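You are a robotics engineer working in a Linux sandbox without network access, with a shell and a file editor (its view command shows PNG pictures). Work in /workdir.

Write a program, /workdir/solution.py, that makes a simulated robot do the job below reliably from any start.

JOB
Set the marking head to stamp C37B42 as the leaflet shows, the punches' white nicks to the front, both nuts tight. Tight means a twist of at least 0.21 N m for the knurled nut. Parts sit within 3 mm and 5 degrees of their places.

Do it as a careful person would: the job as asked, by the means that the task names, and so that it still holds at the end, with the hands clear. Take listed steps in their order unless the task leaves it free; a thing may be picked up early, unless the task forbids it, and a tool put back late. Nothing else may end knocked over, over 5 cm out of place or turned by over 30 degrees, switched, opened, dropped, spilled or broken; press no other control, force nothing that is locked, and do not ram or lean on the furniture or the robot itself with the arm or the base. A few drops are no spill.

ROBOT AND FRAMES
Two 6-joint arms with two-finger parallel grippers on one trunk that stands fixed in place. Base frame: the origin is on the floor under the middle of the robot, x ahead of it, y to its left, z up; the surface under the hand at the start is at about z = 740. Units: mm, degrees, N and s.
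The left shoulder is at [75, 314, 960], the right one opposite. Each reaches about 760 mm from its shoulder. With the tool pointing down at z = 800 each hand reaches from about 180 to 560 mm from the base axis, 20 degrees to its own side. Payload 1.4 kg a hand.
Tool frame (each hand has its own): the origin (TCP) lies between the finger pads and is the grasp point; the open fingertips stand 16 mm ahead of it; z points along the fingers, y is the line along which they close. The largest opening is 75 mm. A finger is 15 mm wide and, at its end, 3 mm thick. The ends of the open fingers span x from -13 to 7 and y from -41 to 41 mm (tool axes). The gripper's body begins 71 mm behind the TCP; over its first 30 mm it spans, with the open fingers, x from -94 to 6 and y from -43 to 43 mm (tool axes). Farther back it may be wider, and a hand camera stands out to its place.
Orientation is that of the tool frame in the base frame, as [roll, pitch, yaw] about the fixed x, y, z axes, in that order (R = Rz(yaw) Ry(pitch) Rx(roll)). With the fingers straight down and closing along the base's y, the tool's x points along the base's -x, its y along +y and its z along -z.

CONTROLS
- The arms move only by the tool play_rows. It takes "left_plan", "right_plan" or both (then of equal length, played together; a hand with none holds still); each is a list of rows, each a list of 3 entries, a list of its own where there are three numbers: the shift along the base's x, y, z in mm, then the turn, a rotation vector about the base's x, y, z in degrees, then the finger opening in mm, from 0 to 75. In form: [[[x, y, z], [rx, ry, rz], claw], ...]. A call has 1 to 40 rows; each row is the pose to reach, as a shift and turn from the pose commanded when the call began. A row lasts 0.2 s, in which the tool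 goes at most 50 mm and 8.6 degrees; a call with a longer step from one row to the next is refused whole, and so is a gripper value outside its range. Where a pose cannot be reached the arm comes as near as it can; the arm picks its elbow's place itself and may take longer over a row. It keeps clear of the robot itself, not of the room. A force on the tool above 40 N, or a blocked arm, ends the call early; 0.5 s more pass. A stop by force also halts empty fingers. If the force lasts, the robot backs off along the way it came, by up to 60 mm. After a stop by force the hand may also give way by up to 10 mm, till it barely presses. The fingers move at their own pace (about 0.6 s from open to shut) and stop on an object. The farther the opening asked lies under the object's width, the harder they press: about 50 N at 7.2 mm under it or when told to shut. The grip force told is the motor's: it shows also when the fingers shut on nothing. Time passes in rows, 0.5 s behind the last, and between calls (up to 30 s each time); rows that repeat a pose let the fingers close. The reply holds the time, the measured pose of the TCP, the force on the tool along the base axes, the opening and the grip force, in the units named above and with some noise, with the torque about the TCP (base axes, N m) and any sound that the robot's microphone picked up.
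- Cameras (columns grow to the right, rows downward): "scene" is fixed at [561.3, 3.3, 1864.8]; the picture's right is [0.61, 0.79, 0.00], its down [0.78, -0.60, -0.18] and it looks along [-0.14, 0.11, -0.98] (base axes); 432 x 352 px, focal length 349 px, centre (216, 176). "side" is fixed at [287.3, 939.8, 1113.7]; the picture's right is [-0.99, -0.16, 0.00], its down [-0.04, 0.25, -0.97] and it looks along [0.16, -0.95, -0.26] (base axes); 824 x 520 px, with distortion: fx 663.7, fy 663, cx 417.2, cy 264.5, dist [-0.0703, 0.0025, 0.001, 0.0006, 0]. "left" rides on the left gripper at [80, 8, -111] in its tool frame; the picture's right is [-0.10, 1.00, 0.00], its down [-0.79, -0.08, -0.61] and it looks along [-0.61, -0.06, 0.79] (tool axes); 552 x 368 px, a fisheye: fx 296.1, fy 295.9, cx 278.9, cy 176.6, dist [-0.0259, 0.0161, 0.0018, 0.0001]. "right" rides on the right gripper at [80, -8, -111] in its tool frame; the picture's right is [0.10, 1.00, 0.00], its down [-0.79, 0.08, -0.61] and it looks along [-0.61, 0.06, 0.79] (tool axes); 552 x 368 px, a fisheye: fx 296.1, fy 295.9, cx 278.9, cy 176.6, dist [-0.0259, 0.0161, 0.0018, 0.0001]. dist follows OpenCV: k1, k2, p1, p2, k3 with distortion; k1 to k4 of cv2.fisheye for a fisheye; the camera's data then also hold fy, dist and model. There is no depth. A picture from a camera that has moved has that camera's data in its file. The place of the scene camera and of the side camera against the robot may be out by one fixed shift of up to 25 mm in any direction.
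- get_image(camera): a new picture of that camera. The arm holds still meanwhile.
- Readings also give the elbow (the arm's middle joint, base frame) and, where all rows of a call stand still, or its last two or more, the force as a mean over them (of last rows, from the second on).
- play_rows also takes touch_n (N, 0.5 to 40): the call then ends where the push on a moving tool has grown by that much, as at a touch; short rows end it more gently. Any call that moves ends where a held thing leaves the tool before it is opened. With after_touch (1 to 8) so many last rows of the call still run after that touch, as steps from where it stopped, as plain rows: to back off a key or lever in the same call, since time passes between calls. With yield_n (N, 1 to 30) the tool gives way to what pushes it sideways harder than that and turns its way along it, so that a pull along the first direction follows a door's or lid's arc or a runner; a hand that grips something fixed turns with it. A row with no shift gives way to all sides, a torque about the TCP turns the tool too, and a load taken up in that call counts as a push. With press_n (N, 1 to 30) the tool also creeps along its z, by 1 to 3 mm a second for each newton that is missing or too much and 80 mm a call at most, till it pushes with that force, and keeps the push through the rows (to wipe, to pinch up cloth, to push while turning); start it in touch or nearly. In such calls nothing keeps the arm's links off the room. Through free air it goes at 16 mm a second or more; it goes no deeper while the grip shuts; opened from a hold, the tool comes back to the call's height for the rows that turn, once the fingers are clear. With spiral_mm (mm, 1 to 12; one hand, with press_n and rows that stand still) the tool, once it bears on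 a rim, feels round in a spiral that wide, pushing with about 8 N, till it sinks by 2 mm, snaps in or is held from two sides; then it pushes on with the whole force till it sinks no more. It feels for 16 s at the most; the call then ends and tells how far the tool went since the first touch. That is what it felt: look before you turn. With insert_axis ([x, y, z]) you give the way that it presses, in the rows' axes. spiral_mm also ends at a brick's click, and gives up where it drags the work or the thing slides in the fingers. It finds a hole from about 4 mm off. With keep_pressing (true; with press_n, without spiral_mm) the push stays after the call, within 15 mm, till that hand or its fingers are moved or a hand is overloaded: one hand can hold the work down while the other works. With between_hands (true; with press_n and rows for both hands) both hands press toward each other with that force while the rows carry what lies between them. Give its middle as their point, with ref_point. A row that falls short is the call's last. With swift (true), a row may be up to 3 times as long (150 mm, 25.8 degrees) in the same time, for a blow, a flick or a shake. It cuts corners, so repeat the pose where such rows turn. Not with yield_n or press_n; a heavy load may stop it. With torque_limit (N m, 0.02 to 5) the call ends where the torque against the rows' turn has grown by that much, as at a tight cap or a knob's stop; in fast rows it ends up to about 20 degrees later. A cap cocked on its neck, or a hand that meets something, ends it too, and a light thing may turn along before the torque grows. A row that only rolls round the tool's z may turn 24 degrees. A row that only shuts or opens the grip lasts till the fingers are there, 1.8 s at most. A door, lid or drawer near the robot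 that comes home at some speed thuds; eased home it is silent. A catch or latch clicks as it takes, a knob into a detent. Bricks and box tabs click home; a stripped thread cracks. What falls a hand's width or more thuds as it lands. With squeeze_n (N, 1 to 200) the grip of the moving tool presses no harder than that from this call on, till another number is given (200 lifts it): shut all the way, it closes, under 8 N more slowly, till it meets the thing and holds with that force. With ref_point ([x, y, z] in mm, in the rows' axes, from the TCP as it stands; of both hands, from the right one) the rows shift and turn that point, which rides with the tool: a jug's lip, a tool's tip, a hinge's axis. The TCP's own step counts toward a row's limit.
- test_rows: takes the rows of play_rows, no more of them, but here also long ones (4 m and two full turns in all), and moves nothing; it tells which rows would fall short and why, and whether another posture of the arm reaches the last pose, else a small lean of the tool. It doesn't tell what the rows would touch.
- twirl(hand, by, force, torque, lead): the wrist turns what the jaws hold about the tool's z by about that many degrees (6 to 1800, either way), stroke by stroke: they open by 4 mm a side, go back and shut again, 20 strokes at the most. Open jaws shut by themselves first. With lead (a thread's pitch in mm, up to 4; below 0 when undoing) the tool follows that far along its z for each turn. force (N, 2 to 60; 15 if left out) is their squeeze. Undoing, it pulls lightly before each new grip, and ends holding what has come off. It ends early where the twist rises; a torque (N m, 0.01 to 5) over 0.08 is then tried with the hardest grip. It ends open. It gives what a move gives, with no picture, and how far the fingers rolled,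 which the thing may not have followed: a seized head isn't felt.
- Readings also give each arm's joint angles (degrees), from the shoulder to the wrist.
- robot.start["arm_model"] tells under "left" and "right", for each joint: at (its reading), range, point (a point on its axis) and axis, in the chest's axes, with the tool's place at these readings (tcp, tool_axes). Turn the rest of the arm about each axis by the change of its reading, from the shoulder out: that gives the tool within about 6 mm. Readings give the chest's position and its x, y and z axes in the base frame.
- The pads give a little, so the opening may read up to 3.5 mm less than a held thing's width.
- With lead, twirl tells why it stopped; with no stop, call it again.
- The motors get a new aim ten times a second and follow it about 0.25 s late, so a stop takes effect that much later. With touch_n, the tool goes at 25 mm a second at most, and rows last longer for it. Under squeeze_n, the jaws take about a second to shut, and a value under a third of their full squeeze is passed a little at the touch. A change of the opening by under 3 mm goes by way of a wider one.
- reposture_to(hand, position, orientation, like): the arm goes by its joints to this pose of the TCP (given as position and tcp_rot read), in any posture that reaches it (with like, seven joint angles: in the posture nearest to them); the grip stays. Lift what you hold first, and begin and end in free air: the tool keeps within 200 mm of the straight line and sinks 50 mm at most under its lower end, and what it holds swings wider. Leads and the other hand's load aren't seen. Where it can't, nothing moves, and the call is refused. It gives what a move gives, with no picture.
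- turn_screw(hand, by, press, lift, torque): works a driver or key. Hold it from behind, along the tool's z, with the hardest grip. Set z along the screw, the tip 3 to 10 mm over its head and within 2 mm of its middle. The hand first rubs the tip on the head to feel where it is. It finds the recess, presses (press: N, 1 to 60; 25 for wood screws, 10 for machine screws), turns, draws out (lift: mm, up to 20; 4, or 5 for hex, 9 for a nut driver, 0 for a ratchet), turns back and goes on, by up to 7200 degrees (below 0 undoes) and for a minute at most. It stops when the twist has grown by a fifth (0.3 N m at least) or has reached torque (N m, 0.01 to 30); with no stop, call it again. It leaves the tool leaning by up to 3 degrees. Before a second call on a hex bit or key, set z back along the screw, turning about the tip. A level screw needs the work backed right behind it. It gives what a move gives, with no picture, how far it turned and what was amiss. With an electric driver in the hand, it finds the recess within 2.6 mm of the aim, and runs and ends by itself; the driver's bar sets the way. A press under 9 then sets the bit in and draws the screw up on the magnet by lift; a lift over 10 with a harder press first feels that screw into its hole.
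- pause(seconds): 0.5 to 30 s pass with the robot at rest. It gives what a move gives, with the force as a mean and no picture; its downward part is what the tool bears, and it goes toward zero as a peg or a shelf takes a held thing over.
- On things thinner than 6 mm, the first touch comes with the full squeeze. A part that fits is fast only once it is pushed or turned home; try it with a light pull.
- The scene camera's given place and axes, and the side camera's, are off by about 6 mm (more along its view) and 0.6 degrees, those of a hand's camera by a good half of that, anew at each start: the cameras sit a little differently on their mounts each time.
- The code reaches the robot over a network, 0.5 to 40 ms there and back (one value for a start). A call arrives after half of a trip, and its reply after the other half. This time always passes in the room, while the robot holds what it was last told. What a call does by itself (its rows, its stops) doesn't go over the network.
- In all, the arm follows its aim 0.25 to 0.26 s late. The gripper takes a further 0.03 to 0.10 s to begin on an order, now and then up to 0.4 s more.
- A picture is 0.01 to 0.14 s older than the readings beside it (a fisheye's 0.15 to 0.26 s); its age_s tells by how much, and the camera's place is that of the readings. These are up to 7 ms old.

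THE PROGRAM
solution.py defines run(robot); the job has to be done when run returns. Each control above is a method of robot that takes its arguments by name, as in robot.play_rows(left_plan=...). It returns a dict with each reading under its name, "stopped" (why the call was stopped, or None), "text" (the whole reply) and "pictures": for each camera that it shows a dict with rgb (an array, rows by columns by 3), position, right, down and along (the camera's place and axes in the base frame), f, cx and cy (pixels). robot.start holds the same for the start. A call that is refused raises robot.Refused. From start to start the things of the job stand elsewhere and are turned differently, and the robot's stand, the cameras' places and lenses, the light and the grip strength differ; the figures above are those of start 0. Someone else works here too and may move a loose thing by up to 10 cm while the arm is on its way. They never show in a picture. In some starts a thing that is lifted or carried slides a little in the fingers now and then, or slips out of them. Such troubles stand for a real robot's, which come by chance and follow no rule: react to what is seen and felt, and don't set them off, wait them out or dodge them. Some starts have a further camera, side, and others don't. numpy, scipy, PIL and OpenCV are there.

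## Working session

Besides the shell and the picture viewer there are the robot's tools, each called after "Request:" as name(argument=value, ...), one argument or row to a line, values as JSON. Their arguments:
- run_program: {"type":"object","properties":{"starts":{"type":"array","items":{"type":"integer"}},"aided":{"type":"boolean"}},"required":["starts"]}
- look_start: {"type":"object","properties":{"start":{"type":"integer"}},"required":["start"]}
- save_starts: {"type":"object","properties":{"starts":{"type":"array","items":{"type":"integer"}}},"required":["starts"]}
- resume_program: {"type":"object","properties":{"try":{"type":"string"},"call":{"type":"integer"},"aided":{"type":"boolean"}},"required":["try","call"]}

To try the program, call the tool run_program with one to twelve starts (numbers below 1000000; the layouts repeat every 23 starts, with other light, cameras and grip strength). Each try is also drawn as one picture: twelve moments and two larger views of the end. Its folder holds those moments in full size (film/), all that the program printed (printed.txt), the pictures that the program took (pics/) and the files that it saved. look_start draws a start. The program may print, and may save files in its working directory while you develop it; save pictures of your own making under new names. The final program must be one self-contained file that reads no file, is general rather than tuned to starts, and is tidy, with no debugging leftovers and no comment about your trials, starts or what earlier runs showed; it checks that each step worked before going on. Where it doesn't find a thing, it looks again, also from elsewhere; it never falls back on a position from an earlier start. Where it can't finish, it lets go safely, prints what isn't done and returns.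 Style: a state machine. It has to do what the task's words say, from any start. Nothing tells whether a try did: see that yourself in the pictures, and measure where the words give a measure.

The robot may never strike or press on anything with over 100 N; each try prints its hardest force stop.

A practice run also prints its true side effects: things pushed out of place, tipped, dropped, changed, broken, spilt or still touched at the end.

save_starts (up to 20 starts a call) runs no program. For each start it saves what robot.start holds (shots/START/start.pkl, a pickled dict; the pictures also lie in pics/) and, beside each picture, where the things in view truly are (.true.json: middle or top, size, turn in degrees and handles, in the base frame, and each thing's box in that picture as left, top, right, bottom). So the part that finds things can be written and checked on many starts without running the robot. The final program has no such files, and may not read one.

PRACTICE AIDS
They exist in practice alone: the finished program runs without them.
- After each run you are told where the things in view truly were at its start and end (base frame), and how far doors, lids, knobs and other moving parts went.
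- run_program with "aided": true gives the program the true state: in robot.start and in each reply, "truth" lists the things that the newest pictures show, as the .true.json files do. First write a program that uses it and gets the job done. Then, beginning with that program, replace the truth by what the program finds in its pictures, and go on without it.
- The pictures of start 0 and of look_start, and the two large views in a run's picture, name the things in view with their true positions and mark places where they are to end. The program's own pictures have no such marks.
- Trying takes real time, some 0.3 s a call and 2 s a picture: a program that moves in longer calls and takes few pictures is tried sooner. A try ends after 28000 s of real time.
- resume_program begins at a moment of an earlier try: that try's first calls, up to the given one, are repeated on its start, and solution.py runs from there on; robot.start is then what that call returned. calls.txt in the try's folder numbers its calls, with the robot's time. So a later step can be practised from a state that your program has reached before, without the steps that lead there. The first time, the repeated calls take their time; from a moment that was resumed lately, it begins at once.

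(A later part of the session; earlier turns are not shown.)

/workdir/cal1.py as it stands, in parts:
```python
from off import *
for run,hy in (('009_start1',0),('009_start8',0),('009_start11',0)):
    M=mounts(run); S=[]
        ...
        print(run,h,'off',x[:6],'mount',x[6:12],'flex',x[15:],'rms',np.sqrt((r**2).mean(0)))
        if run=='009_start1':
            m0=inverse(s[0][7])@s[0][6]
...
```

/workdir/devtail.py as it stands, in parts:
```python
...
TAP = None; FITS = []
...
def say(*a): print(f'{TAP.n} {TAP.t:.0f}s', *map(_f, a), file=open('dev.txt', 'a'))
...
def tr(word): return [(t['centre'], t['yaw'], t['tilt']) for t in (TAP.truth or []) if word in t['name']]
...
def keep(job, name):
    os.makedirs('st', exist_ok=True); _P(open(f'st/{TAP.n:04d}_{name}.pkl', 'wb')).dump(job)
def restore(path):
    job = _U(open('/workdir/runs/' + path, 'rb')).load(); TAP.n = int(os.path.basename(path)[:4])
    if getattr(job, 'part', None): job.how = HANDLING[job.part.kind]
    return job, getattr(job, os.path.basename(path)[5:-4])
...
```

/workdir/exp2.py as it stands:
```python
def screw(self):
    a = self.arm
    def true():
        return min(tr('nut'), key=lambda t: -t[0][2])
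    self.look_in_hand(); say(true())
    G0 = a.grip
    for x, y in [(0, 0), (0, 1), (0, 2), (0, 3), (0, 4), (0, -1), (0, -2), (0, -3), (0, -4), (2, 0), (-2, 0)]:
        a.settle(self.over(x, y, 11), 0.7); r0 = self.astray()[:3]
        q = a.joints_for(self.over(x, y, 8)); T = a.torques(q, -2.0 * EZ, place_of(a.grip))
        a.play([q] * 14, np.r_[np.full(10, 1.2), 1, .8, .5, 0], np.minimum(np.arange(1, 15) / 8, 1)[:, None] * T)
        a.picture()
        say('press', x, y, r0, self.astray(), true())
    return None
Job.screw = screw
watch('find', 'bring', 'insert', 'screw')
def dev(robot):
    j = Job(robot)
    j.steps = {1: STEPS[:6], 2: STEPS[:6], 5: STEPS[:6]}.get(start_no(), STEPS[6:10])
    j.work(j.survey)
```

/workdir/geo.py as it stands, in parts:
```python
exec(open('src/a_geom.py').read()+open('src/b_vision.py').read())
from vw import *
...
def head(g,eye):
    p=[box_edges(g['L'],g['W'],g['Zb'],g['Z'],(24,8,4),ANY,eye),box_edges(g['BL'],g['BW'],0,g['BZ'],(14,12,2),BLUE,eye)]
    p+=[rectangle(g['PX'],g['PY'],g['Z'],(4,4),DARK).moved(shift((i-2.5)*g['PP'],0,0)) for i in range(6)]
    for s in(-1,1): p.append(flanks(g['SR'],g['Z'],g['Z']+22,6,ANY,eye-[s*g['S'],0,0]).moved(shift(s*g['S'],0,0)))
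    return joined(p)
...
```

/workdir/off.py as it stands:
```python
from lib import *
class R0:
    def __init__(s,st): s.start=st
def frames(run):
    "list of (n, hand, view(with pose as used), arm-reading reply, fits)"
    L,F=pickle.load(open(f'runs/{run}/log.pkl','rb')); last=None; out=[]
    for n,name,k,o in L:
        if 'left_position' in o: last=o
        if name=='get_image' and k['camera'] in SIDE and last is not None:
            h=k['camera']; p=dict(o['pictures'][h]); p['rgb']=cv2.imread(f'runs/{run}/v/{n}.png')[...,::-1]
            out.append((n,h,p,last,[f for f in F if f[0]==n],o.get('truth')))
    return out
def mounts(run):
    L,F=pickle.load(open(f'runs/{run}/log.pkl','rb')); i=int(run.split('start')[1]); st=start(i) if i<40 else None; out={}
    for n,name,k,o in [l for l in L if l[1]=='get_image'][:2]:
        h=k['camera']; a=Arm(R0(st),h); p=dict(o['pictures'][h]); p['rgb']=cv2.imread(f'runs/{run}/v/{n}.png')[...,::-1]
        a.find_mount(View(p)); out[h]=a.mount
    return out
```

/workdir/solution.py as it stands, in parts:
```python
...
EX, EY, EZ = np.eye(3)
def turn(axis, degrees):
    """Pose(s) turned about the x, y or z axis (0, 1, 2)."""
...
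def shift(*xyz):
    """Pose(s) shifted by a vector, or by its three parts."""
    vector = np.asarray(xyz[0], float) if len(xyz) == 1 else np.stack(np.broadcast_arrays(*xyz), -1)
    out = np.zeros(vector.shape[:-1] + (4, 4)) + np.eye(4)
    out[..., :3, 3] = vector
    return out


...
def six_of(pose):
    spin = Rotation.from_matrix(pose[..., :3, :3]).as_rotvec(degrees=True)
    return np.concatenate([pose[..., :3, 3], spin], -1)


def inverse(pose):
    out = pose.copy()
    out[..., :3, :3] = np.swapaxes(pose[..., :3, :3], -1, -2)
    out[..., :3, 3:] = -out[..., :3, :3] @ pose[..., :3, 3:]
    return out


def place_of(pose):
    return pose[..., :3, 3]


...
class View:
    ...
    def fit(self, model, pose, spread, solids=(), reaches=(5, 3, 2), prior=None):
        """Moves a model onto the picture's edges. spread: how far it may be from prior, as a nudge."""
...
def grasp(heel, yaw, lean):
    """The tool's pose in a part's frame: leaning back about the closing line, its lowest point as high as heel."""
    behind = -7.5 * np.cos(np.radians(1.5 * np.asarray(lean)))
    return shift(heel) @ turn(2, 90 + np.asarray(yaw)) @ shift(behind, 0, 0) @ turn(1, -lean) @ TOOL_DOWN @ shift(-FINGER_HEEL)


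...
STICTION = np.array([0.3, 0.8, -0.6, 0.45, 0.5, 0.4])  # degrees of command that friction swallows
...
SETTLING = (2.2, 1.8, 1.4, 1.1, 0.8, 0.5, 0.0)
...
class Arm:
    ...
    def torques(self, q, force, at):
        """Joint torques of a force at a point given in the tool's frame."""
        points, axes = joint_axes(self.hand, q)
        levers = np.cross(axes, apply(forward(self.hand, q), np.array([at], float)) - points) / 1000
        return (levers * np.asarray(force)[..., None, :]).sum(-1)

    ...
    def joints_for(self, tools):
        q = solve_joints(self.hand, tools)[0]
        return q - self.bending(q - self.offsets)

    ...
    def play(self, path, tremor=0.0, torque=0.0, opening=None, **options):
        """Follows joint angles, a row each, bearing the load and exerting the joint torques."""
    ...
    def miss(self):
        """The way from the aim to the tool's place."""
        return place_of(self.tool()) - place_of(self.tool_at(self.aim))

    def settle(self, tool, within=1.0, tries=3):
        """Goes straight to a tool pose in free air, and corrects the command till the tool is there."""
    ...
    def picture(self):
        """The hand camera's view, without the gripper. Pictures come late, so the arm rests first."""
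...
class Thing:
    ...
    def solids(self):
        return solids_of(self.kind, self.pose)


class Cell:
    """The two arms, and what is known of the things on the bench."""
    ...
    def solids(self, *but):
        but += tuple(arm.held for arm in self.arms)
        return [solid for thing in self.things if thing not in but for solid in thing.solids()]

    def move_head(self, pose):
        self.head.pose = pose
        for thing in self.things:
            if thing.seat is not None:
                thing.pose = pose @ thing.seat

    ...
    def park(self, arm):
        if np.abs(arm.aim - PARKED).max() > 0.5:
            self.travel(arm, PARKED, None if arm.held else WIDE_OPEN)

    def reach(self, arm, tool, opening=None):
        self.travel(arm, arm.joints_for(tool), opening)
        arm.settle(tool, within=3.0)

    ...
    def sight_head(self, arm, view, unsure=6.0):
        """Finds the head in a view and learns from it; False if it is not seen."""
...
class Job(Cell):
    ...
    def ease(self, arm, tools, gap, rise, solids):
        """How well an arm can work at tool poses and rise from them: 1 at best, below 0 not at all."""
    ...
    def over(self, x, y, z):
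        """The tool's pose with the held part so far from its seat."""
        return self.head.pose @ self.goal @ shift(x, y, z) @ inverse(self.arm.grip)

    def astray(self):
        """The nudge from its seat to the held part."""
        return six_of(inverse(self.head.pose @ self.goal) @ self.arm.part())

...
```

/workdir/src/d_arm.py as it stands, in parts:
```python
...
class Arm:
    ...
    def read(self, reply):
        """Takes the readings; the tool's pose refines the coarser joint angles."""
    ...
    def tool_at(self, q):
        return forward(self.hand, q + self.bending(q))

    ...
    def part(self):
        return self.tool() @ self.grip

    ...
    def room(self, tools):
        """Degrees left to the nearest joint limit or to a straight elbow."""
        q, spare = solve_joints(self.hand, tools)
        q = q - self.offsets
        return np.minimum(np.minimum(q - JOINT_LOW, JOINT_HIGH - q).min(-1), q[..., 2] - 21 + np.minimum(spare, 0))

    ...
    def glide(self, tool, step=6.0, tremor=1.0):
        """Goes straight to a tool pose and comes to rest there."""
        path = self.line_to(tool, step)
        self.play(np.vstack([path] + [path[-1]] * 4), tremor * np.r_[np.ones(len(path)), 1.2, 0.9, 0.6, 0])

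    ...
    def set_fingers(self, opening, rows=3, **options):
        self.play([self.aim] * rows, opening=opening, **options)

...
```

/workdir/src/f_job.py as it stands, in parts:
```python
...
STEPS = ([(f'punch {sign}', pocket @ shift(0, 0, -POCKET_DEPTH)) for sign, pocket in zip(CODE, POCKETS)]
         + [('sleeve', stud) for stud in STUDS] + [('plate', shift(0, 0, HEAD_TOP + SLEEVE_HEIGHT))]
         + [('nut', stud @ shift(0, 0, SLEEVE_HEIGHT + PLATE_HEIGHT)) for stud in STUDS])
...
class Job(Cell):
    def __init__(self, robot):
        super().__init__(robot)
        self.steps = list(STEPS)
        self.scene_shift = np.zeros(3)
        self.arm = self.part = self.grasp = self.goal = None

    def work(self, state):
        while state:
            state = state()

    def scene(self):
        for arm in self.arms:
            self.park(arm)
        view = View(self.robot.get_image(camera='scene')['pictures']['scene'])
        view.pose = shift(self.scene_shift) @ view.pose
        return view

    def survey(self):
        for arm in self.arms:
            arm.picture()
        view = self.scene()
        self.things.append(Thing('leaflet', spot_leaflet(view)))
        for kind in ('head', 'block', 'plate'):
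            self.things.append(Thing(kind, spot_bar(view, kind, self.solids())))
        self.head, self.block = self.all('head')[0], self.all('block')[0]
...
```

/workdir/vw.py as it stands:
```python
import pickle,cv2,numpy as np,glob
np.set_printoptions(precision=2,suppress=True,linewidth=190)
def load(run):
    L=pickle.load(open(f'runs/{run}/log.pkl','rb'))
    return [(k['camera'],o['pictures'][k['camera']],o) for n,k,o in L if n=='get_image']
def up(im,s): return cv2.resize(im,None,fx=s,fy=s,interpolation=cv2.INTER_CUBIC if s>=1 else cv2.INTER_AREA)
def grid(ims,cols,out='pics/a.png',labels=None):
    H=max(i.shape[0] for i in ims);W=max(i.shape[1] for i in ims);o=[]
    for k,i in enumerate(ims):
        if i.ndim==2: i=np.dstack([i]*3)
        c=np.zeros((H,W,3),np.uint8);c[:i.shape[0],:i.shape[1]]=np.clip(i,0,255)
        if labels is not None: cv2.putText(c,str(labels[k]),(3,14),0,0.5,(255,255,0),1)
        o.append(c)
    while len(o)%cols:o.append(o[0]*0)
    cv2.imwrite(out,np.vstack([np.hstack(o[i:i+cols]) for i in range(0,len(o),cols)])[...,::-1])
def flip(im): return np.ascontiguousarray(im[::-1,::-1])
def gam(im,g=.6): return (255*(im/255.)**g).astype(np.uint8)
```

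```bash
cd /workdir && tail -18 runs/010_start8/dev.txt | grep -v '^  '; grep -h -e peck -e plan runs/010_start[15]/dev.txt; sed -i "s/(('009_start1',0),('009_start8',0),('009_start11',0))/(('010_start1',0),('010_start5',-100),('010_start8',0))/; s/if run=='009_start1'/if 0/" cal1.py; python cal1.py
```

```text
93 161s check sleeve 0.95 74 [0.16 0.01 0.25 -0.33 -0.24 -0]
98 174s plan plate right lean 27.0 merit 1.5 [616.1 -196.6 755.6] 20 0
102 179s hover [0.95 180] [617.3 -195.7 755.7]
108 188s take [0.94 166] [618.5 -194.8 755.8] error [-0.46 0.91 0.64 -0.33 0.23 0.07] gap 38.8 [-0.19 -0.35 -0.36] lead [-0.01 0.06 -0.5 0.25 -0.08 0.05]
109 191s CRASH     ~~~~~~^^^^^^^^^^
<run_path>.Trouble: the right arm stopped: stopped in row 14 (right hand): the held thing left the tool; the commanded pose is now the measured one

109 191s real 192 cpu 10 pics 22
33 56s plan punch C left lean 30.0 merit 1.3 [550.5 246.4 745.0] 15 0
56 96s peck 0 0 [1.5 2.1 12.4] [0.21 1.2 -9.2 0.09 -0.07 0.02]
61 103s plan punch 3 left lean 27.0 merit 1.4 [590.9 297.7 745.7] 16 0
85 146s peck 0 0 [-0.53 0.03 3.1] [2.1 3.8 -0.24 0.91 -0.34 0.07]
91 157s peck 0 0 [0.21 -1.1 3.9] [0.68 1.3 -3.2 0.05 -0.18 0.01]
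96 164s plan punch 7 left lean 21.0 merit 1.6 [521.6 361.1 744.3] 15 0
121 211s peck 0 0 [-0.35 -1.4 -0.2] [-0.05 1.4 -7.4 0.22 -0.17 0]
126 218s plan punch B left lean 18.0 merit 1.7 [544.4 285.0 742.0] 14 0
149 260s peck 0 0 [0.74 1.3 5.7] [0.25 1.1 -6.8 0.23 -0.27 0.05]
154 267s plan punch 4 left lean 18.0 merit 1.7 [604.4 258.5 741.8] 14 0
177 308s peck 0 0 [-0.08 -0.02 3.7] [-0.42 0.04 -8.3 0.04 -0.07 0.08]
182 315s plan punch 2 left lean 15.0 merit 1.8 [583.6 335.5 742.0] 14 0
208 361s peck 0 0 [-0.35 -0.25 1.1] [0.19 1.2 -3.2 0.46 -0.08 -0.17]
30 52s plan punch C right lean 42.0 merit 0.99 [480.2 143.8 743.9] 6 0
52 99s peck 0 0 [-0.96 0.11 3.0] [-0.38 1.1 -4.3 0.27 0.14 0.1]
57 106s plan punch 3 left lean 48.0 merit 0.8 [528.6 188.1 744.1] 6 0
80 151s peck 0 0 [-1.0 -0.76 1.5] [-0.71 1.2 -4.7 0.18 -0.15 0.08]
85 158s plan punch 7 left lean 42.0 merit 0.99 [466.2 262.7 748.0] 7 0
109 202s peck 0 0 [0.51 1.7 6.6] [0.37 -0.08 -12.3 -0.05 0.06 0.13]
114 210s plan punch B left lean 36.0 merit 1.1 [481.1 184.3 747.9] 7 0
138 252s peck 0 0 [0.77 0.56 10.0] [0.37 0.21 -8.7 0.1 -0.15 -0.01]
143 259s plan punch 4 left lean 33.0 merit 1.2 [536.5 149.3 748.2] 7 0
168 304s peck 0 0 [-0.83 -0.02 1.5] [0.45 -0.14 -6.4 0.01 -0.29 -0.05]
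173 311s plan punch 2 left lean 30.0 merit 1.4 [526.1 228.8 747.5] 7 0
196 351s peck 0 0 [0.04 -0.01 3.1] [0.95 0.57 -0.01 0.2 -0.35 -0.05]
202 362s peck 0 0 [0.49 -0.29 10.0] [-0.44 0.14 -7.4 -0.2 0.11 -0.08]
010_start1 left off [-0.49  0.28 -0.63  0.94  0.4   1.22] mount [-1.66  3.27 -2.76 -0.48 -0.28  0.19] flex [ 0.   -0.12  0.06 -1.31  1.38  0.01] rms [0.46 0.52 0.76 0.34 0.2  0.1 ]
010_start5 left off [-0.63  0.45 -1.2   1.51  0.02 -2.64] mount [-2.71  1.08 -0.41 -0.11 -0.48  0.33] flex [-0.   -0.06 -0.25 -0.51  1.06  0.01] rms [0.58 0.54 0.58 0.23 0.14 0.1 ]
010_start5 right off [ 0.39  1.93 -3.34  1.87  2.51  1.07] mount [ 0.36  2.04 -2.    0.12  0.34  0.19] flex [-0.   -1.4   1.85  0.49  1.34  0.  ] rms [0.71 0.52 0.97 0.32 0.26 0.16]
010_start8 left off [-1.44  1.27 -4.39  3.37 -1.01  3.12] mount [-0.98  0.04 -1.74  0.1  -0.54 -0.22] flex [ 0.    1.06  0.31 -0.37  0.22 -0.  ] rms [0.38 0.35 0.45 0.1  0.2  0.14]
```

```bash
cd /workdir && cat > exp3.py <<'E'
def dev(robot):
    c = Cell(robot); rng = np.random.default_rng(0); out = []
    for a in c.arms: c.park(a)
    alt = lambda v: np.array(v, float) * (-1.0) ** np.arange(len(v), 0, -1)
    S = STICTION; ab = np.abs(S)
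    V = {'A': (alt(SETTLING), S), 'B': (alt(np.r_[np.linspace(1.8, .5, 12), 0]), S), 'C': (np.repeat(alt([1.8, 1.5, 1.2, .9, .6, 0]), 2), S),
         'D': (alt(SETTLING), ab), 'E': (alt(SETTLING), ab * [1, 1, -1, -1, 1, 1]), 'F': (alt(np.r_[np.linspace(3, .5, 12), 0]), S * [1, 1.2, .7, .7, 1, 1]),
         'G': (alt(np.r_[np.full(8, 1.2), .8, 0]), S), 'N': (np.zeros(3), S), 'H': (np.r_[alt(SETTLING), 0, 0, 0, 0], S)}
    a = c.arms[0]
    for pi, (x, y, z, lean) in enumerate([(505, -49, 880, 30), (470, 200, 860, 12)]):
        tool = shift(x, y, z) @ turn(2, -90) @ grasp((0, 0, 0), 0, lean)
        c.reach(a, tool); a.lead *= 0; q = a.joints_for(tool); say(q)
        for rep in range(8):
            away = a.joints_for(shift(rng.uniform(-1, 1, 3) * [6, 6, 15]) @ tool)
            for name, (w, s) in V.items():
                a.play(np.vstack([away, away, away, (away + q) / 2, q - w[:, None] * s]))
                out.append((pi, name, a.miss(), a.aim - a.q))
    pickle.dump(out, open('out.pkl', 'wb'))
E
cat src/*.py devtail.py exp3.py > solution.py; python -c "import solution"
```

```text
(no output)
```

Request:
run_program(
  starts=[1,8],
)

```text
start 1: the program ran to its end; ended at 478 s after 154 calls; force stops 0; side effects: none; picture: runs/011_start1/film.png
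truly, at the start (base frame, mm): letter c punch middle [556.0, 246.0, 770.0], turned -76.0 degrees; figure three punch middle [596.0, 298.0, 770.0], turned -76.0 degrees; figure seven punch middle [526.0, 363.0, 770.0], turned -76.0 degrees; letter b punch middle [546.0, 285.0, 770.0], turned -76.0 degrees; figure four punch middle [606.0, 259.0, 770.0], turned -76.0 degrees; figure two punch middle [587.0, 337.0, 770.0], turned -76.0 degrees; stripper plate middle [587.0, -274.0, 758.0], turned -89.0 degrees; buffer sleeve middle [400.0, -330.0, 748.0], turned -73.0 degrees; buffer sleeve middle [490.0, -121.0, 748.0], turned 62.0 degrees; knurled nut middle [423.0, -269.0, 747.0], turned 51.0 degrees; knurled nut middle [496.0, -240.0, 747.0], turned -66.0 degrees; figure eight punch middle [536.0, 324.0, 770.0], turned -76.0 degrees; figure one punch middle [577.0, 375.0, 770.0], turned -76.0 degrees; plate rest middle [587.0, -274.0, 747.0], turned -89.0 degrees; type block middle [571.0, 292.0, 750.0], turned -76.0 degrees
truly, at the end (base frame, mm): letter c punch middle [556.0, 246.0, 770.0], turned -76.0 degrees; figure three punch middle [596.0, 298.0, 770.0], turned -76.0 degrees; figure seven punch middle [526.0, 363.0, 770.0], turned -76.0 degrees; letter b punch middle [546.0, 285.0, 770.0], turned -76.0 degrees; figure four punch middle [606.0, 259.0, 770.0], turned -76.0 degrees; figure two punch middle [587.0, 337.0, 770.0], turned -76.0 degrees; stripper plate middle [587.0, -274.0, 758.0], turned -89.0 degrees; buffer sleeve middle [400.0, -330.0, 748.0], turned -73.0 degrees; buffer sleeve middle [490.0, -121.0, 748.0], turned 62.0 degrees; knurled nut middle [423.0, -269.0, 747.0], turned 51.0 degrees; knurled nut middle [496.0, -240.0, 747.0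], turned -66.0 degrees; letter h punch middle [565.0, 208.0, 770.0], turned -76.0 degrees; figure eight punch middle [536.0, 324.0, 770.0], turned -76.0 degrees; figure five punch middle [616.0, 220.0, 770.0], turned -76.0 degrees; type block middle [571.0, 292.0, 750.0], turned -76.0 degrees; figure one punch middle [577.0, 375.0, 770.0], turned -76.0 degrees

start 8: the program ran to its end; ended at 475 s after 152 calls; force stops 0; side effects: none; picture: runs/011_start8/film.png
truly, at the start (base frame, mm): letter c punch middle [423.0, 207.0, 770.0], turned -94.0 degrees; figure three punch middle [478.0, 243.0, 770.0], turned -94.0 degrees; figure seven punch middle [431.0, 326.0, 770.0], turned -94.0 degrees; letter b punch middle [426.0, 247.0, 770.0], turned -94.0 degrees; figure four punch middle [475.0, 203.0, 770.0], turned -94.0 degrees; figure two punch middle [480.0, 283.0, 770.0], turned -94.0 degrees; stripper plate middle [606.0, -214.0, 758.0], turned -71.0 degrees; buffer sleeve middle [402.0, -4.0, 748.0], turned 25.0 degrees; buffer sleeve middle [585.0, 99.0, 748.0], turned -108.0 degrees; knurled nut middle [362.0, -271.0, 747.0], turned 167.0 degrees; knurled nut middle [606.0, -371.0, 747.0], turned -67.0 degrees; figure eight punch middle [428.0, 287.0, 770.0], turned -94.0 degrees; figure one punch middle [483.0, 323.0, 770.0], turned -94.0 degrees; type block middle [452.0, 245.0, 750.0], turned -94.0 degrees; letter h punch middle [421.0, 167.0, 770.0], turned -94.0 degrees; figure five punch middle [473.0, 163.0, 770.0], turned -94.0 degrees
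truly, at the end (base frame, mm): letter c punch middle [423.0, 207.0, 770.0], turned -94.0 degrees; figure three punch middle [478.0, 243.0, 770.0], turned -94.0 degrees; figure seven punch middle [431.0, 326.0, 770.0], turned -94.0 degrees; letter b punch middle [426.0, 247.0, 770.0], turned -94.0 degrees; figure four punch middle [475.0, 203.0, 770.0], turned -94.0 degrees; figure two punch middle [480.0, 283.0, 770.0], turned -94.0 degrees; stripper plate middle [606.0, -214.0, 758.0], turned -71.0 degrees; buffer sleeve middle [402.0, -4.0, 748.0], turned 25.0 degrees; buffer sleeve middle [585.0, 99.0, 748.0], turned -108.0 degrees; knurled nut middle [362.0, -271.0, 747.0], turned 167.0 degrees; knurled nut middle [606.0, -371.0, 747.0], turned -67.0 degrees; figure five punch middle [473.0, 163.0, 770.0], turned -94.0 degrees; letter h punch middle [421.0, 167.0, 770.0], turned -94.0 degrees; type block middle [452.0, 245.0, 750.0], turned -94.0 degrees; figure eight punch middle [428.0, 287.0, 770.0], turned -94.0 degrees; figure one punch middle [483.0, 323.0, 770.0], turned -94.0 degrees
```

```bash
cd /workdir && cat > t.py <<'E'
from vw import *
import sys
for r in sorted(glob.glob(f'runs/{sys.argv[1]}_*')):
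    O=pickle.load(open(r+'/out.pkl','rb'));print(r,open(r+'/dev.txt').read())
    for pi in sorted({o[0] for o in O}):
        for n in dict.fromkeys(o[1] for o in O):
            d=np.array([np.r_[o[2],o[3]] for o in O if o[0]==pi and o[1]==n]);print(pi,n,d.mean(0)[:3].round(1),d.std(0)[:3].round(1),d.std(0)[3:])
E
python t.py 011
```

```text
runs/011_start1 8 16s [41.7 58.0 37.0 60.3 109.5 37.7]
82 250s [13.6 32.9 83.3 50.9 92.8 13.3]
154 478s real 373 cpu 1 pics 0

0 A [-0.4  0.3 -1.5] [0.6 0.7 2.6] [0.09 0.2  0.63 0.44 0.08 0.12]
0 B [-0.7  0.  -0.1] [0.9 0.6 3.2] [0.06 0.21 0.66 0.41 0.05 0.1 ]
0 C [0.1 0.3 0.1] [0.4 0.3 3.3] [0.03 0.39 0.42 0.29 0.12 0.1 ]
0 D [-0.7  0.3 -2.1] [0.8 0.6 2. ] [0.08 0.25 0.45 0.29 0.07 0.1 ]
0 E [-0.8  0.4 -2.2] [0.7 0.6 3.4] [0.05 0.18 0.76 0.49 0.11 0.1 ]
0 F [-0.1  0.1 -2.4] [0.3 0.5 2. ] [0.05 0.34 0.58 0.38 0.11 0.08]
0 G [-1.  -0.3 -3. ] [0.9 0.9 3.4] [0.08 0.28 0.87 0.52 0.11 0.08]
0 N [-0.7 -0.1 -0.3] [0.8 1.2 6.5] [0.09 0.71 0.79 0.59 0.1  0.13]
0 H [-0.5  0.2 -1.5] [0.4 0.5 2.9] [0.03 0.31 0.59 0.43 0.1  0.09]
1 A [-0.8  0.1 -1.3] [0.7 0.5 0.7] [0.07 0.15 0.18 0.16 0.1  0.12]
1 B [-0.7 -0.2 -1.2] [0.5 0.3 0.6] [0.04 0.07 0.09 0.05 0.05 0.09]
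1 C [-0.1 -0.  -0.5] [0.7 0.3 0.9] [0.05 0.1  0.22 0.13 0.12 0.13]
1 D [-0.6 -0.2 -1.3] [0.6 0.5 1. ] [0.05 0.21 0.23 0.22 0.05 0.14]
1 E [-1.  -0.1 -1.8] [0.7 0.4 1.1] [0.04 0.13 0.24 0.2  0.07 0.11]
1 F [-0.6  0.  -0.8] [0.7 0.6 0.8] [0.06 0.12 0.18 0.16 0.09 0.1 ]
1 G [-0.5 -0.  -1. ] [0.8 0.3 1. ] [0.04 0.12 0.21 0.09 0.14 0.14]
1 N [ 0.3 -0.3 -0.4] [1.5 0.5 2.3] [0.05 0.13 0.4  0.31 0.12 0.1 ]
1 H [-1.1 -0.1 -1.8] [0.5 0.3 0.5] [0.04 0.11 0.15 0.09 0.07 0.12]
runs/011_start8 6 12s [41.7 58.0 37.0 60.3 109.5 37.7]
80 246s [13.6 32.9 83.3 50.9 92.8 13.3]
152 475s real 369 cpu 1 pics 0

0 A [-0.9  0.7 -3.3] [0.6 0.6 3.7] [0.06 0.29 0.58 0.37 0.08 0.08]
0 B [-1.   0.1 -2.5] [0.8 0.6 4.1] [0.03 0.34 0.49 0.27 0.05 0.09]
0 C [-0.7  0.5 -0.8] [0.7 0.7 2.9] [0.05 0.3  0.82 0.47 0.12 0.11]
0 D [-0.4  0.2  0. ] [0.7 0.6 1.7] [0.06 0.52 1.02 0.64 0.1  0.08]
0 E [-0.6  0.1 -0.7] [0.8 0.6 3.4] [0.05 0.33 0.69 0.41 0.1  0.09]
0 F [-0.7  0.6 -2. ] [0.8 0.5 3.6] [0.03 0.29 0.46 0.21 0.06 0.09]
0 G [-0.4  0.1 -0.1] [1.  0.4 2.3] [0.09 0.33 0.87 0.48 0.11 0.1 ]
0 N [-0.5 -0.   0.1] [0.9 1.  6.6] [0.04 0.76 0.83 0.6  0.09 0.1 ]
0 H [-0.8  0.3 -2.3] [0.7 0.6 2.8] [0.05 0.25 0.42 0.28 0.1  0.12]
1 A [-0.9  0.1 -1.3] [0.5 0.6 0.6] [0.09 0.1  0.15 0.16 0.07 0.07]
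1 B [-0.8  0.4 -1.4] [0.6 0.3 0.7] [0.05 0.11 0.18 0.19 0.11 0.1 ]
1 C [-0.9  0.7 -1.7] [0.6 0.4 1. ] [0.07 0.11 0.13 0.18 0.09 0.1 ]
1 D [-0.9 -0.1 -1.7] [1.1 0.7 1.6] [0.11 0.14 0.32 0.19 0.11 0.13]
1 E [-0.7  0.1 -1.8] [0.5 0.6 0.7] [0.09 0.17 0.19 0.24 0.06 0.12]
1 F [-0.8  0.2 -1.8] [0.7 0.8 0.8] [0.09 0.15 0.27 0.14 0.12 0.15]
1 G [-0.8  0.3 -1.3] [0.7 0.3 0.7] [0.04 0.09 0.15 0.12 0.08 0.09]
1 N [-0.4  0.1 -0.8] [0.8 0.5 1.9] [0.07 0.18 0.34 0.38 0.07 0.11]
1 H [-0.8  0.3 -1. ] [0.5 0.5 0.6] [0.08 0.14 0.2  0.12 0.09 0.09]
```

```bash
cd /workdir && cat > ed.py <<'E'
def sub(f,a,b):
    f={'a':'src/a_geom.py','b':'src/b_vision.py','c':'src/c_parts.py','d':'src/d_arm.py','e':'src/e_cell.py','f':'src/f_job.py'}.get(f,f)
    s=open(f).read(); assert s.count(a)==1,(f,s.count(a),a); open(f,'w').write(s.replace(a,b))
E
python - <<'E'
from ed import *
sub('d',"q[..., 2] - 21 + np.minimum(spare, 0))","(q[..., 2] - 19) / 2.5 + np.minimum(spare, 0))")
sub('f','''            state = state()
''','''            try:
                state = state()
            except Trouble as trouble:
                say('TROUBLE', trouble)
                self.troubles += 1
                if self.troubles > 3: raise
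                state = self.recover

    def recover(self):
        arm = self.arm
        arm.held, arm.weight = None, 0.0
        arm.set_fingers(self.how.opening)
        arm.glide(shift(0, 0, 25) @ arm.tool_at(arm.aim))
        self.part.seen = False
        return self.find
''')
sub('f',"        self.steps = list(STEPS)\n","        self.steps = list(STEPS)\n        self.troubles = 0\n")
sub('exp2.py',"{1: STEPS[:6], 2: STEPS[:6], 5: STEPS[:6]}","{2: STEPS[9:10]}")
E
cat src/*.py devtail.py exp2.py > solution.py; python -c "import solution"
```

```text
(no output)
```

Request:
run_program(
  starts=[8,11],
  aided=true,
)

```text
start 8: the program ran to its end; ended at 382 s after 224 calls; force stops 0; side effects: head nut is still touched; picture: runs/012_start8/film.png
truly, at the start (base frame, mm): letter c punch middle [423.0, 207.0, 770.0], turned -94.0 degrees; figure three punch middle [478.0, 243.0, 770.0], turned -94.0 degrees; figure seven punch middle [431.0, 326.0, 770.0], turned -94.0 degrees; letter b punch middle [426.0, 247.0, 770.0], turned -94.0 degrees; figure four punch middle [475.0, 203.0, 770.0], turned -94.0 degrees; figure two punch middle [480.0, 283.0, 770.0], turned -94.0 degrees; stripper plate middle [606.0, -214.0, 758.0], turned -71.0 degrees; buffer sleeve middle [402.0, -4.0, 748.0], turned 25.0 degrees; buffer sleeve middle [585.0, 99.0, 748.0], turned -108.0 degrees; knurled nut middle [362.0, -271.0, 747.0], turned 167.0 degrees; knurled nut middle [606.0, -371.0, 747.0], turned -67.0 degrees; figure eight punch middle [428.0, 287.0, 770.0], turned -94.0 degrees; figure one punch middle [483.0, 323.0, 770.0], turned -94.0 degrees; type block middle [452.0, 245.0, 750.0], turned -94.0 degrees; letter h punch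 middle [421.0, 167.0, 770.0], turned -94.0 degrees; figure five punch middle [473.0, 163.0, 770.0], turned -94.0 degrees
truly, at the end (base frame, mm): letter c punch middle [423.0, 207.0, 770.0], turned -94.0 degrees; figure three punch middle [478.0, 243.0, 770.0], turned -94.0 degrees; figure seven punch middle [431.0, 326.0, 770.0], turned -94.0 degrees; letter b punch middle [426.0, 247.0, 770.0], turned -94.0 degrees; figure four punch middle [475.0, 203.0, 770.0], turned -94.0 degrees; figure two punch middle [480.0, 283.0, 770.0], turned -94.0 degrees; stripper plate middle [505.0, 1.0, 826.0], turned -90.0 degrees; buffer sleeve middle [505.0, 82.0, 814.0], turned 35.0 degrees; buffer sleeve middle [505.0, -82.0, 814.0], turned -75.0 degrees; knurled nut middle [502.0, -82.0, 847.0], turned -172.0 degrees; knurled nut middle [606.0, -371.0, 747.0], turned -67.0 degrees; plate rest middle [606.0, -214.0, 747.0], turned -71.0 degrees; figure five punch middle [473.0, 163.0, 770.0], turned -94.0 degrees; letter h punch middle [421.0, 167.0, 770.0], turned -94.0 degrees; leaflet middle [819.0, 3.0, 873.0], turned -87.0 degrees; type block middle [452.0, 245.0, 750.0], turned -94.0 degrees

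start 11: the program ran to its end; ended at 422 s after 242 calls; force stops 0; side effects: head nut is still touched; picture: runs/012_start11/film.png
truly, at the start (base frame, mm): letter c punch middle [437.0, 154.0, 770.0], turned -83.0 degrees; figure three punch middle [483.0, 200.0, 770.0], turned -83.0 degrees; figure seven punch middle [421.0, 273.0, 770.0], turned -83.0 degrees; letter b punch middle [432.0, 194.0, 770.0], turned -83.0 degrees; figure four punch middle [488.0, 161.0, 770.0], turned -83.0 degrees; figure two punch middle [478.0, 240.0, 770.0], turned -83.0 degrees; stripper plate middle [615.0, -212.0, 758.0], turned -89.0 degrees; buffer sleeve middle [562.0, 199.0, 748.0], turned -125.0 degrees; buffer sleeve middle [649.0, -60.0, 748.0], turned 54.0 degrees; knurled nut middle [462.0, -282.0, 747.0], turned -4.0 degrees; knurled nut middle [509.0, -360.0, 747.0], turned 77.0 degrees; figure one punch middle [473.0, 280.0, 770.0], turned -83.0 degrees; figure eight punch middle [426.0, 233.0, 770.0], turned -83.0 degrees; type block middle [457.0, 197.0, 750.0], turned -83.0 degrees
truly, at the end (base frame, mm): letter c punch middle [437.0, 154.0, 770.0], turned -83.0 degrees; figure three punch middle [483.0, 200.0, 770.0], turned -83.0 degrees; figure seven punch middle [421.0, 273.0, 770.0], turned -83.0 degrees; letter b punch middle [432.0, 194.0, 770.0], turned -83.0 degrees; figure four punch middle [488.0, 161.0, 770.0], turned -83.0 degrees; figure two punch middle [478.0, 240.0, 770.0], turned -83.0 degrees; stripper plate middle [505.0, 0.0, 826.0], turned -90.0 degrees; buffer sleeve middle [505.0, 82.0, 814.0], turned -145.0 degrees; buffer sleeve middle [505.0, -82.0, 814.0], turned 45.0 degrees; knurled nut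 middle [505.0, -82.0, 845.0], turned 21.0 degrees; knurled nut middle [509.0, -360.0, 747.0], turned 77.0 degrees; plate rest middle [615.0, -212.0, 747.0], turned -89.0 degrees; figure five punch middle [493.0, 121.0, 770.0], turned -83.0 degrees; letter h punch middle [442.0, 114.0, 770.0], turned -83.0 degrees; type block middle [457.0, 197.0, 750.0], turned -83.0 degrees; leaflet middle [815.0, 41.0, 873.0], turned -91.0 degrees
```

```bash
cd /workdir && grep -h -e peck -e plan -e press -e TROU -e CRASH -e Trouble runs/012_start*/dev.txt
```

```text
34 63s plan sleeve right lean 45.0 merit 0.95 [643.4 -71.3 736.6] 40 30
57 102s peck 0 0 [0.04 0.12 4.3] [-0.19 -0.85 -5.6 0.16 -0.11 0.06]
67 125s plan sleeve left lean 18.0 merit 1.8 [558.7 187.3 743.2] -10 -30
91 165s peck 0 0 [0.12 -0.62 4.5] [0.01 3.0 1.1 1.0 -0.02 -0.11]
97 176s peck 0 0 [0.12 -1.6 5.1] [-0.37 4.0 1.6 1.1 0.05 0.14]
103 186s peck 0 -1 [0.84 -0.62 1.5] [0.13 0.16 -4.3 0.18 -0.05 -0.26]
113 209s plan plate right lean 24.0 merit 1.5 [604.6 -226.6 756.8] 0 0
136 248s peck 0 0 [0.23 0.08 3.1] [-0.34 1.3 -2.7 0.52 0.2 -0.11]
142 258s peck 0 0 [0.37 -0.61 4.1] [-0.99 2.3 1.2 0.93 0.3 0.03]
146 265s peck 0 -1 [0.33 -0.75 4.6] [0.36 -0.08 -4.4 0.54 0.04 -0.02]
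155 278s plan nut right lean 15.0 merit 1.9 [451.2 -294.4 732.7] 0 30
179 319s peck 0 0 [0.02 0.33 2.0] [0.43 2.3 -1.7 0.93 -0.02 0.14]
187 330s press 0 0 [0.95 2.5 8.1] [-0.53 -9.6 9.5 -2.0 0.33 -0.22] [[494.0 -87.0 847.0] 23.0 2]
193 340s press 0 1 [0.27 -1.0 10.0] [0.41 -2.0 9.2 -0.71 -0.17 -0.04] [[501.0 -84.0 847.0] 23.0 1]
198 348s press 0 2 [-0.37 1.7 11.5] [0.88 2.4 7.2 0.15 -0.17 0.13] [[505.0 -82.0 845.0] 23.0 0]
204 358s press 0 3 [-0.93 5.2 14.7] [0.58 2.6 7.3 0.15 -0.11 0.06] [[505.0 -82.0 845.0] 22.0 0]
209 367s press 0 4 [-0 4.0 12.1] [0.36 2.3 7.3 -0.17 -0.12 -0.23] [[505.0 -82.0 845.0] 22.0 1]
215 377s press 0 -1 [0.44 -1.3 12.8] [1.3 -2.8 8.9 -0.28 0.03 0.01] [[501.0 -85.0 847.0] 22.0 0]
220 385s press 0 -2 [-0.11 -1.5 10.5] [0.75 -4.9 9.0 -0.52 -0.09 -0.02] [[499.0 -86.0 847.0] 22.0 0]
226 395s press 0 -3 [-0.22 -2.9 9.4] [1.1 -4.5 8.8 -0.16 -0.11 -0.14] [[499.0 -86.0 846.0] 22.0 0]
231 403s press 0 -4 [-0.27 -4.2 11.9] [1.1 -3.7 8.9 0.08 -0.18 0.05] [[500.0 -85.0 846.0] 22.0 0]
236 412s press 2 0 [2.3 -0.06 11.8] [1.7 2.3 7.2 0.45 0.01 0.3] [[505.0 -82.0 845.0] 22.0 0]
242 422s press -2 0 [-1.1 2.5 8.5] [-1.3 1.9 7.8 0.08 0.01 0.03] [[505.0 -82.0 845.0] 21.0 0]
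30 47s plan sleeve left lean 33.0 merit 0.76 [586.2 110.7 737.9] -70 -40
56 94s peck 0 0 [0.1 0.29 2.9] [-0.41 3.1 0.65 1.0 0.03 -0.05]
61 103s peck 0 0 [0.26 0.36 3.6] [-0.24 -0.35 -4.1 0.23 -0.19 -0]
70 118s plan sleeve left lean 18.0 merit 1.8 [404.3 3.8 740.6] -40 -30
92 156s peck 0 0 [-0.31 0.86 4.2] [-0.78 0.62 -4.6 0.41 0.02 0.16]
102 179s plan plate right lean 36.0 merit 1.2 [616.7 -197.6 755.5] 20 0
127 222s peck 0 0 [-0.18 -0.86 2.8] [0.57 0.91 -3.2 0.26 0.26 -0.16]
136 236s plan nut right lean 21.0 merit 1.7 [380.1 -260.9 738.6] 10 30
160 277s peck 0 0 [0.17 -0.35 4.1] [0.39 2.0 -1.6 0.7 -0.05 0.21]
167 286s press 0 0 [-0.03 -0.17 11.1] [0.4 -2.4 8.3 -0.24 0.06 0.04] [[501.0 -84.0 847.0] -171.0 0]
173 297s press 0 1 [-0.48 -0.07 12.2] [-0.69 -1.0 8.2 -0.27 0.16 -0.08] [[502.0 -82.0 847.0] -171.0 0]
179 307s press 0 2 [0.11 0.75 10.3] [0.18 1.6 6.7 -0.11 -0.01 0.16] [[505.0 -82.0 845.0] -171.0 0]
185 317s press 0 3 [-0.64 2.9 11.9] [0.26 1.3 7.1 -0.33 0.06 0.07] [[505.0 -82.0 845.0] -172.0 0]
191 327s press 0 4 [0.94 5.8 13.8] [0.71 1.8 7.2 -0.63 -0.08 -0.09] [[505.0 -82.0 845.0] -172.0 0]
197 337s press 0 -1 [-0.56 -2.8 15.2] [-0.15 -3.0 8.6 -0.1 0.3 0.26] [[500.0 -84.0 847.0] -172.0 1]
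203 348s press 0 -2 [-0.34 -3.8 9.9] [0.79 -3.9 8.7 -0.31 -0.05 -0.16] [[500.0 -85.0 847.0] -172.0 1]
208 356s press 0 -3 [0.29 -3.0 10.8] [-0.17 -3.8 8.7 -0.31 -0.04 -0.11] [[500.0 -84.0 847.0] -172.0 1]
214 366s press 0 -4 [0.04 -4.5 10.7] [0.43 -4.5 8.8 -0.03 -0.04 0.01] [[499.0 -85.0 847.0] -172.0 0]
220 376s press 2 0 [2.1 0.84 11.3] [2.5 -0.44 8.7 -0.24 -0.13 0.1] [[504.0 -84.0 847.0] -172.0 0]
224 382s press -2 0 [-1.8 0.15 11.7] [-2.0 -0.69 8.5 0.03 0.02 -0.19] [[502.0 -82.0 847.0] -172.0 0]
```

```bash
cd /workdir && ls runs/012_start11/st | tail -3; cat > exp2.py <<'E'
def screw(self):
    a = self.arm
    def true():
        return min(tr('nut'), key=lambda t: -t[0][2])
    def push(path, force, tremor, ramp=1):
        T = a.torques(np.array(path), -force * EZ, place_of(a.grip))
        a.play(path, tremor, np.minimum(np.arange(1, len(path) + 1) / ramp, 1)[:, None] * T)
    a.grip = a.grip @ shift(-0.3, -2.3, 0.6)
    a.settle(self.over(0, 0.5, 14), 0.7)
    push([a.joints_for(self.over(0, 0.5, 8.5))] * 14, 2, np.r_[np.full(10, 1.2), 1, .8, .5, 0], 8)
    a.picture(); say('press', self.astray(), true())
    yaws = np.arange(-120, 121, 5.); e = self.ease(a, self.head.pose @ self.goal @ turn(2, yaws) @ shift(0, 0, 3) @ self.grasp, 46, 10, self.solids())
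    lo = hi = 24
    while lo > 0 and e[lo - 1] > .2: lo -= 1
    while hi < 48 and e[hi + 1] > .2: hi += 1
    say('range', yaws[lo], yaws[hi]); lo, hi = max(yaws[lo], -85), min(yaws[hi], 85)
    def arc(y0, y1, z, step=6):
        n = int(abs(y1 - y0) / step) + 2
        return a.joints_for(self.head.pose @ self.goal @ turn(2, np.linspace(y0, y1, n)[1:]) @ shift(0, 0, z) @ inverse(a.grip))
    z = self.astray()[2]
    push(arc(0, hi, z), 2, .7); a.picture(); say('back', self.astray(), true())
    for k in range(22):
        push(arc(hi, lo, z), 2 if k == 0 else .5, 0)
        r = self.astray(); lag = a.aim - a.q
        say('stroke', k, r, 'lag', r[5] - lo, lag, 'T', TAP.last[a.hand + '_wrist_torque'], a.gap, [l for l in TAP.last['text'].split('\n') if 'sound' in l.lower() or 'heard' in l.lower()])
        if k == 0:
            a.picture(); say(true())
            push([a.aim] * 8, -1.5, np.r_[np.full(6, 1.), .5, 0], 3); a.picture(); say('pull', self.astray(), true())
            push([a.aim] * 6, 1, np.r_[np.full(4, 1.), .5, 0], 3)
        tight = r[5] - lo > 2
        a.weight = 0; a.held = None; a.set_fingers(46, 2); self.part.seat = self.goal @ shift(0, 0, z); self.move_head(self.head.pose)
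        a.grip = inverse(self.grasp)
        p = arc(lo, hi, z + 1, 7); a.play(np.vstack([p] + [p[-1]] * 4), np.r_[np.ones(len(p)), 1.4, 1, .6, 0])
        v = a.picture(); self.sight_head(a, v); s = FITS[-1][4:6]
        f = v.fit(nut_model, self.part.pose, (.3, .3, 3, 1, 1, 1), self.solids(self.part)); z = six_of(inverse(self.head.pose @ self.goal) @ f.pose)[2]
        say('  nut', s, f.share, f.count, z, self.astray()[:3], true())
        if tight or true()[2] > 10: break
        a.set_fingers(0, 5, squeeze_n=15)
    keep(self, 'screw')
    return None
Job.screw = screw
def dev(robot):
    j, state = restore('012_start11/st/0179_screw.pkl')
    state()
E
cat src/*.py devtail.py exp2.py > solution.py; python -c "import solution"
```

```text
0166_bring.pkl
0175_insert.pkl
0179_screw.pkl
```

Request:
resume_program(
  try="012_start11",
  call=179,
  aided=true,
)

```text
start 11: the program ran to its end; ended at 333 s after 7 calls; force stops 0; side effects: head nut is still touched; picture: runs/013_start11/film.png
truly, at the start (base frame, mm): letter c punch middle [437.0, 154.0, 770.0], turned -83.0 degrees; figure three punch middle [483.0, 200.0, 770.0], turned -83.0 degrees; figure seven punch middle [421.0, 273.0, 770.0], turned -83.0 degrees; letter b punch middle [432.0, 194.0, 770.0], turned -83.0 degrees; figure four punch middle [488.0, 161.0, 770.0], turned -83.0 degrees; figure two punch middle [478.0, 240.0, 770.0], turned -83.0 degrees; stripper plate middle [615.0, -212.0, 758.0], turned -89.0 degrees; buffer sleeve middle [562.0, 199.0, 748.0], turned -125.0 degrees; buffer sleeve middle [649.0, -60.0, 748.0], turned 54.0 degrees; knurled nut middle [462.0, -282.0, 747.0], turned -4.0 degrees; knurled nut middle [509.0, -360.0, 747.0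], turned 77.0 degrees; figure one punch middle [473.0, 280.0, 770.0], turned -83.0 degrees; figure eight punch middle [426.0, 233.0, 770.0], turned -83.0 degrees; type block middle [457.0, 197.0, 750.0], turned -83.0 degrees
truly, at the end (base frame, mm): letter c punch middle [437.0, 154.0, 770.0], turned -83.0 degrees; figure three punch middle [483.0, 200.0, 770.0], turned -83.0 degrees; figure seven punch middle [421.0, 273.0, 770.0], turned -83.0 degrees; letter b punch middle [432.0, 194.0, 770.0], turned -83.0 degrees; figure four punch middle [488.0, 161.0, 770.0], turned -83.0 degrees; figure two punch middle [478.0, 240.0, 770.0], turned -83.0 degrees; stripper plate middle [505.0, 0.0, 826.0], turned -90.0 degrees; buffer sleeve middle [505.0, 82.0, 814.0], turned -145.0 degrees; buffer sleeve middle [505.0, -82.0, 814.0], turned 45.0 degrees; knurled nut middle [505.0, -82.0, 845.0], turned 9.0 degrees; knurled nut middle [509.0, -360.0, 747.0], turned 77.0 degrees; plate rest middle [615.0, -212.0, 747.0], turned -89.0 degrees; figure five punch middle [493.0, 121.0, 770.0], turned -83.0 degrees; letter h punch middle [442.0, 114.0, 770.0], turned -83.0 degrees; type block middle [457.0, 197.0, 750.0], turned -83.0 degrees; leaflet middle [815.0, 41.0, 873.0], turned -91.0 degrees
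CRASH
```

```bash
cd /workdir && cat runs/013*/dev.txt
```

```text
185 329s press [0.89 -0.33 7.1 -0.46 0.09 -0.14] [[505.0 -82.0 845.0] 23.0 0]
185 329s range -110.0 105.0
186 333s CRASH   File "solution.py", line 1360, in dev
    state()
    ~~~~~^^
  File "solution.py", line 1337, in screw
    push(arc(0, hi, z), 2, .7); a.picture(); say('back', self.astray(), true())
    ~~~~^^^^^^^^^^^^^^^^^^^^^^
  File "solution.py", line 1323, in push
    a.play(path, tremor, np.minimum(np.arange(1, len(path) + 1) / ramp, 1)[:, None] * T)
    ~~~~~~^^^^^^^^^^^^^^^^^^^^^^^^^^^^^^^^^^^^^^^^^^^^^^^^^^^^^^^^^^^^^^^^^^^^^^^^^^^^^^
  File "solution.py", line 783, in play
    raise Trouble(f"the {self.hand} arm stopped: {reply['stopped'] or 'out of reach'}")
<run_path>.Trouble: the right arm stopped: stopped in row 15 (right hand): the held thing left the tool; the commanded pose is now the measured one

186 333s real 12 cpu 1 pics 1
```

```bash
cd /workdir && cat runs/013_start11/calls.txt | tail -8 | cut -c1-300; python - <<'E'
import pickle
L,F=pickle.load(open('runs/013_start11/log.pkl','rb'))
for n,name,k,o in L[-4:]:
    print(n,name,[l for l in o['text'].split('\n') if not l.startswith(('left','chest'))])
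E
ls runs/013_start11 runs/013_start11/film
```

```text
179 318.7 s play_rows
180 320.8 s play_rows
181 322.7 s play_rows
182 324.6 s play_rows
183 327.9 s play_rows
184 328.9 s pause
185 328.9 s get_image
186 332.6 s play_rows
183 play_rows ['time: 327.9', 'right_position: [501.7, -76.6, 864.4]', 'right_tcp_rot: [177.0, 19.8, -152.4]', 'right_force: [4.8, 2.6, 0.8]', 'right_wrist_torque: [-0.07, -0.06, -0.02]', 'right_finger_gap: 28.6', 'right_finger_force: 60.3', 'right_joint angles: [25.7, 45.0, 0.0, 68.2, 47.1, 86.3, -1.8]', 'right_elbow: [246.0, -209.9, 1147.1]', "right joints allow a turn about the tool's z of: [120.0, -120.0]"]
184 pause ['time: 328.9', 'right_position: [501.4, -76.3, 864.2]', 'right_tcp_rot: [177.0, 19.7, -152.4]', 'right_force: [1.0, 0.7, 1.2]', 'right_mean force: [1.84, 1.15, 0.88]', 'right_wrist_torque: [-0.04, -0.05, -0.04]', 'right_finger_gap: 28.6', 'right_finger_force: 59.8', 'right_joint angles: [25.8, 45.0, 0.0, 68.2, 47.2, 86.3, -1.7]', 'right_elbow: [246.0, -209.9, 1147.1]']
185 get_image ['taken']
186 play_rows ['time: 332.6', 'right_position: [508.9, -100.5, 863.5]', 'right_tcp_rot: [-176.2, 14.5, -77.1]', 'right_force: [4.9, 1.6, 0.2]', 'right_wrist_torque: [-0.08, 0.0, 0.0]', 'right_finger_gap: 0.0', 'right_finger_force: 45.6', 'right_joint angles: [24.3, 49.4, 0.0, 59.6, 64.2, 76.6, -77.3]', 'right_elbow: [261.1, -209.1, 1132.0]', "right joints allow a turn about the tool's z of: [200.0, -40.0]", 'stopped in row 15 (right hand): the held thing left the tool; the commanded pose is now the measured one']
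runs/013_start11:
calls.txt
dev.txt
film
film.png
log.pkl
pics
printed.txt
solution.py
v

runs/013_start11/film:
00_0s.png
01_19s.png
02_50s.png
03_67s.png
04_84s.png
05_111s.png
06_131s.png
07_165s.png
08_201s.png
09_237s.png
10_296s.png
11_333s.png
```

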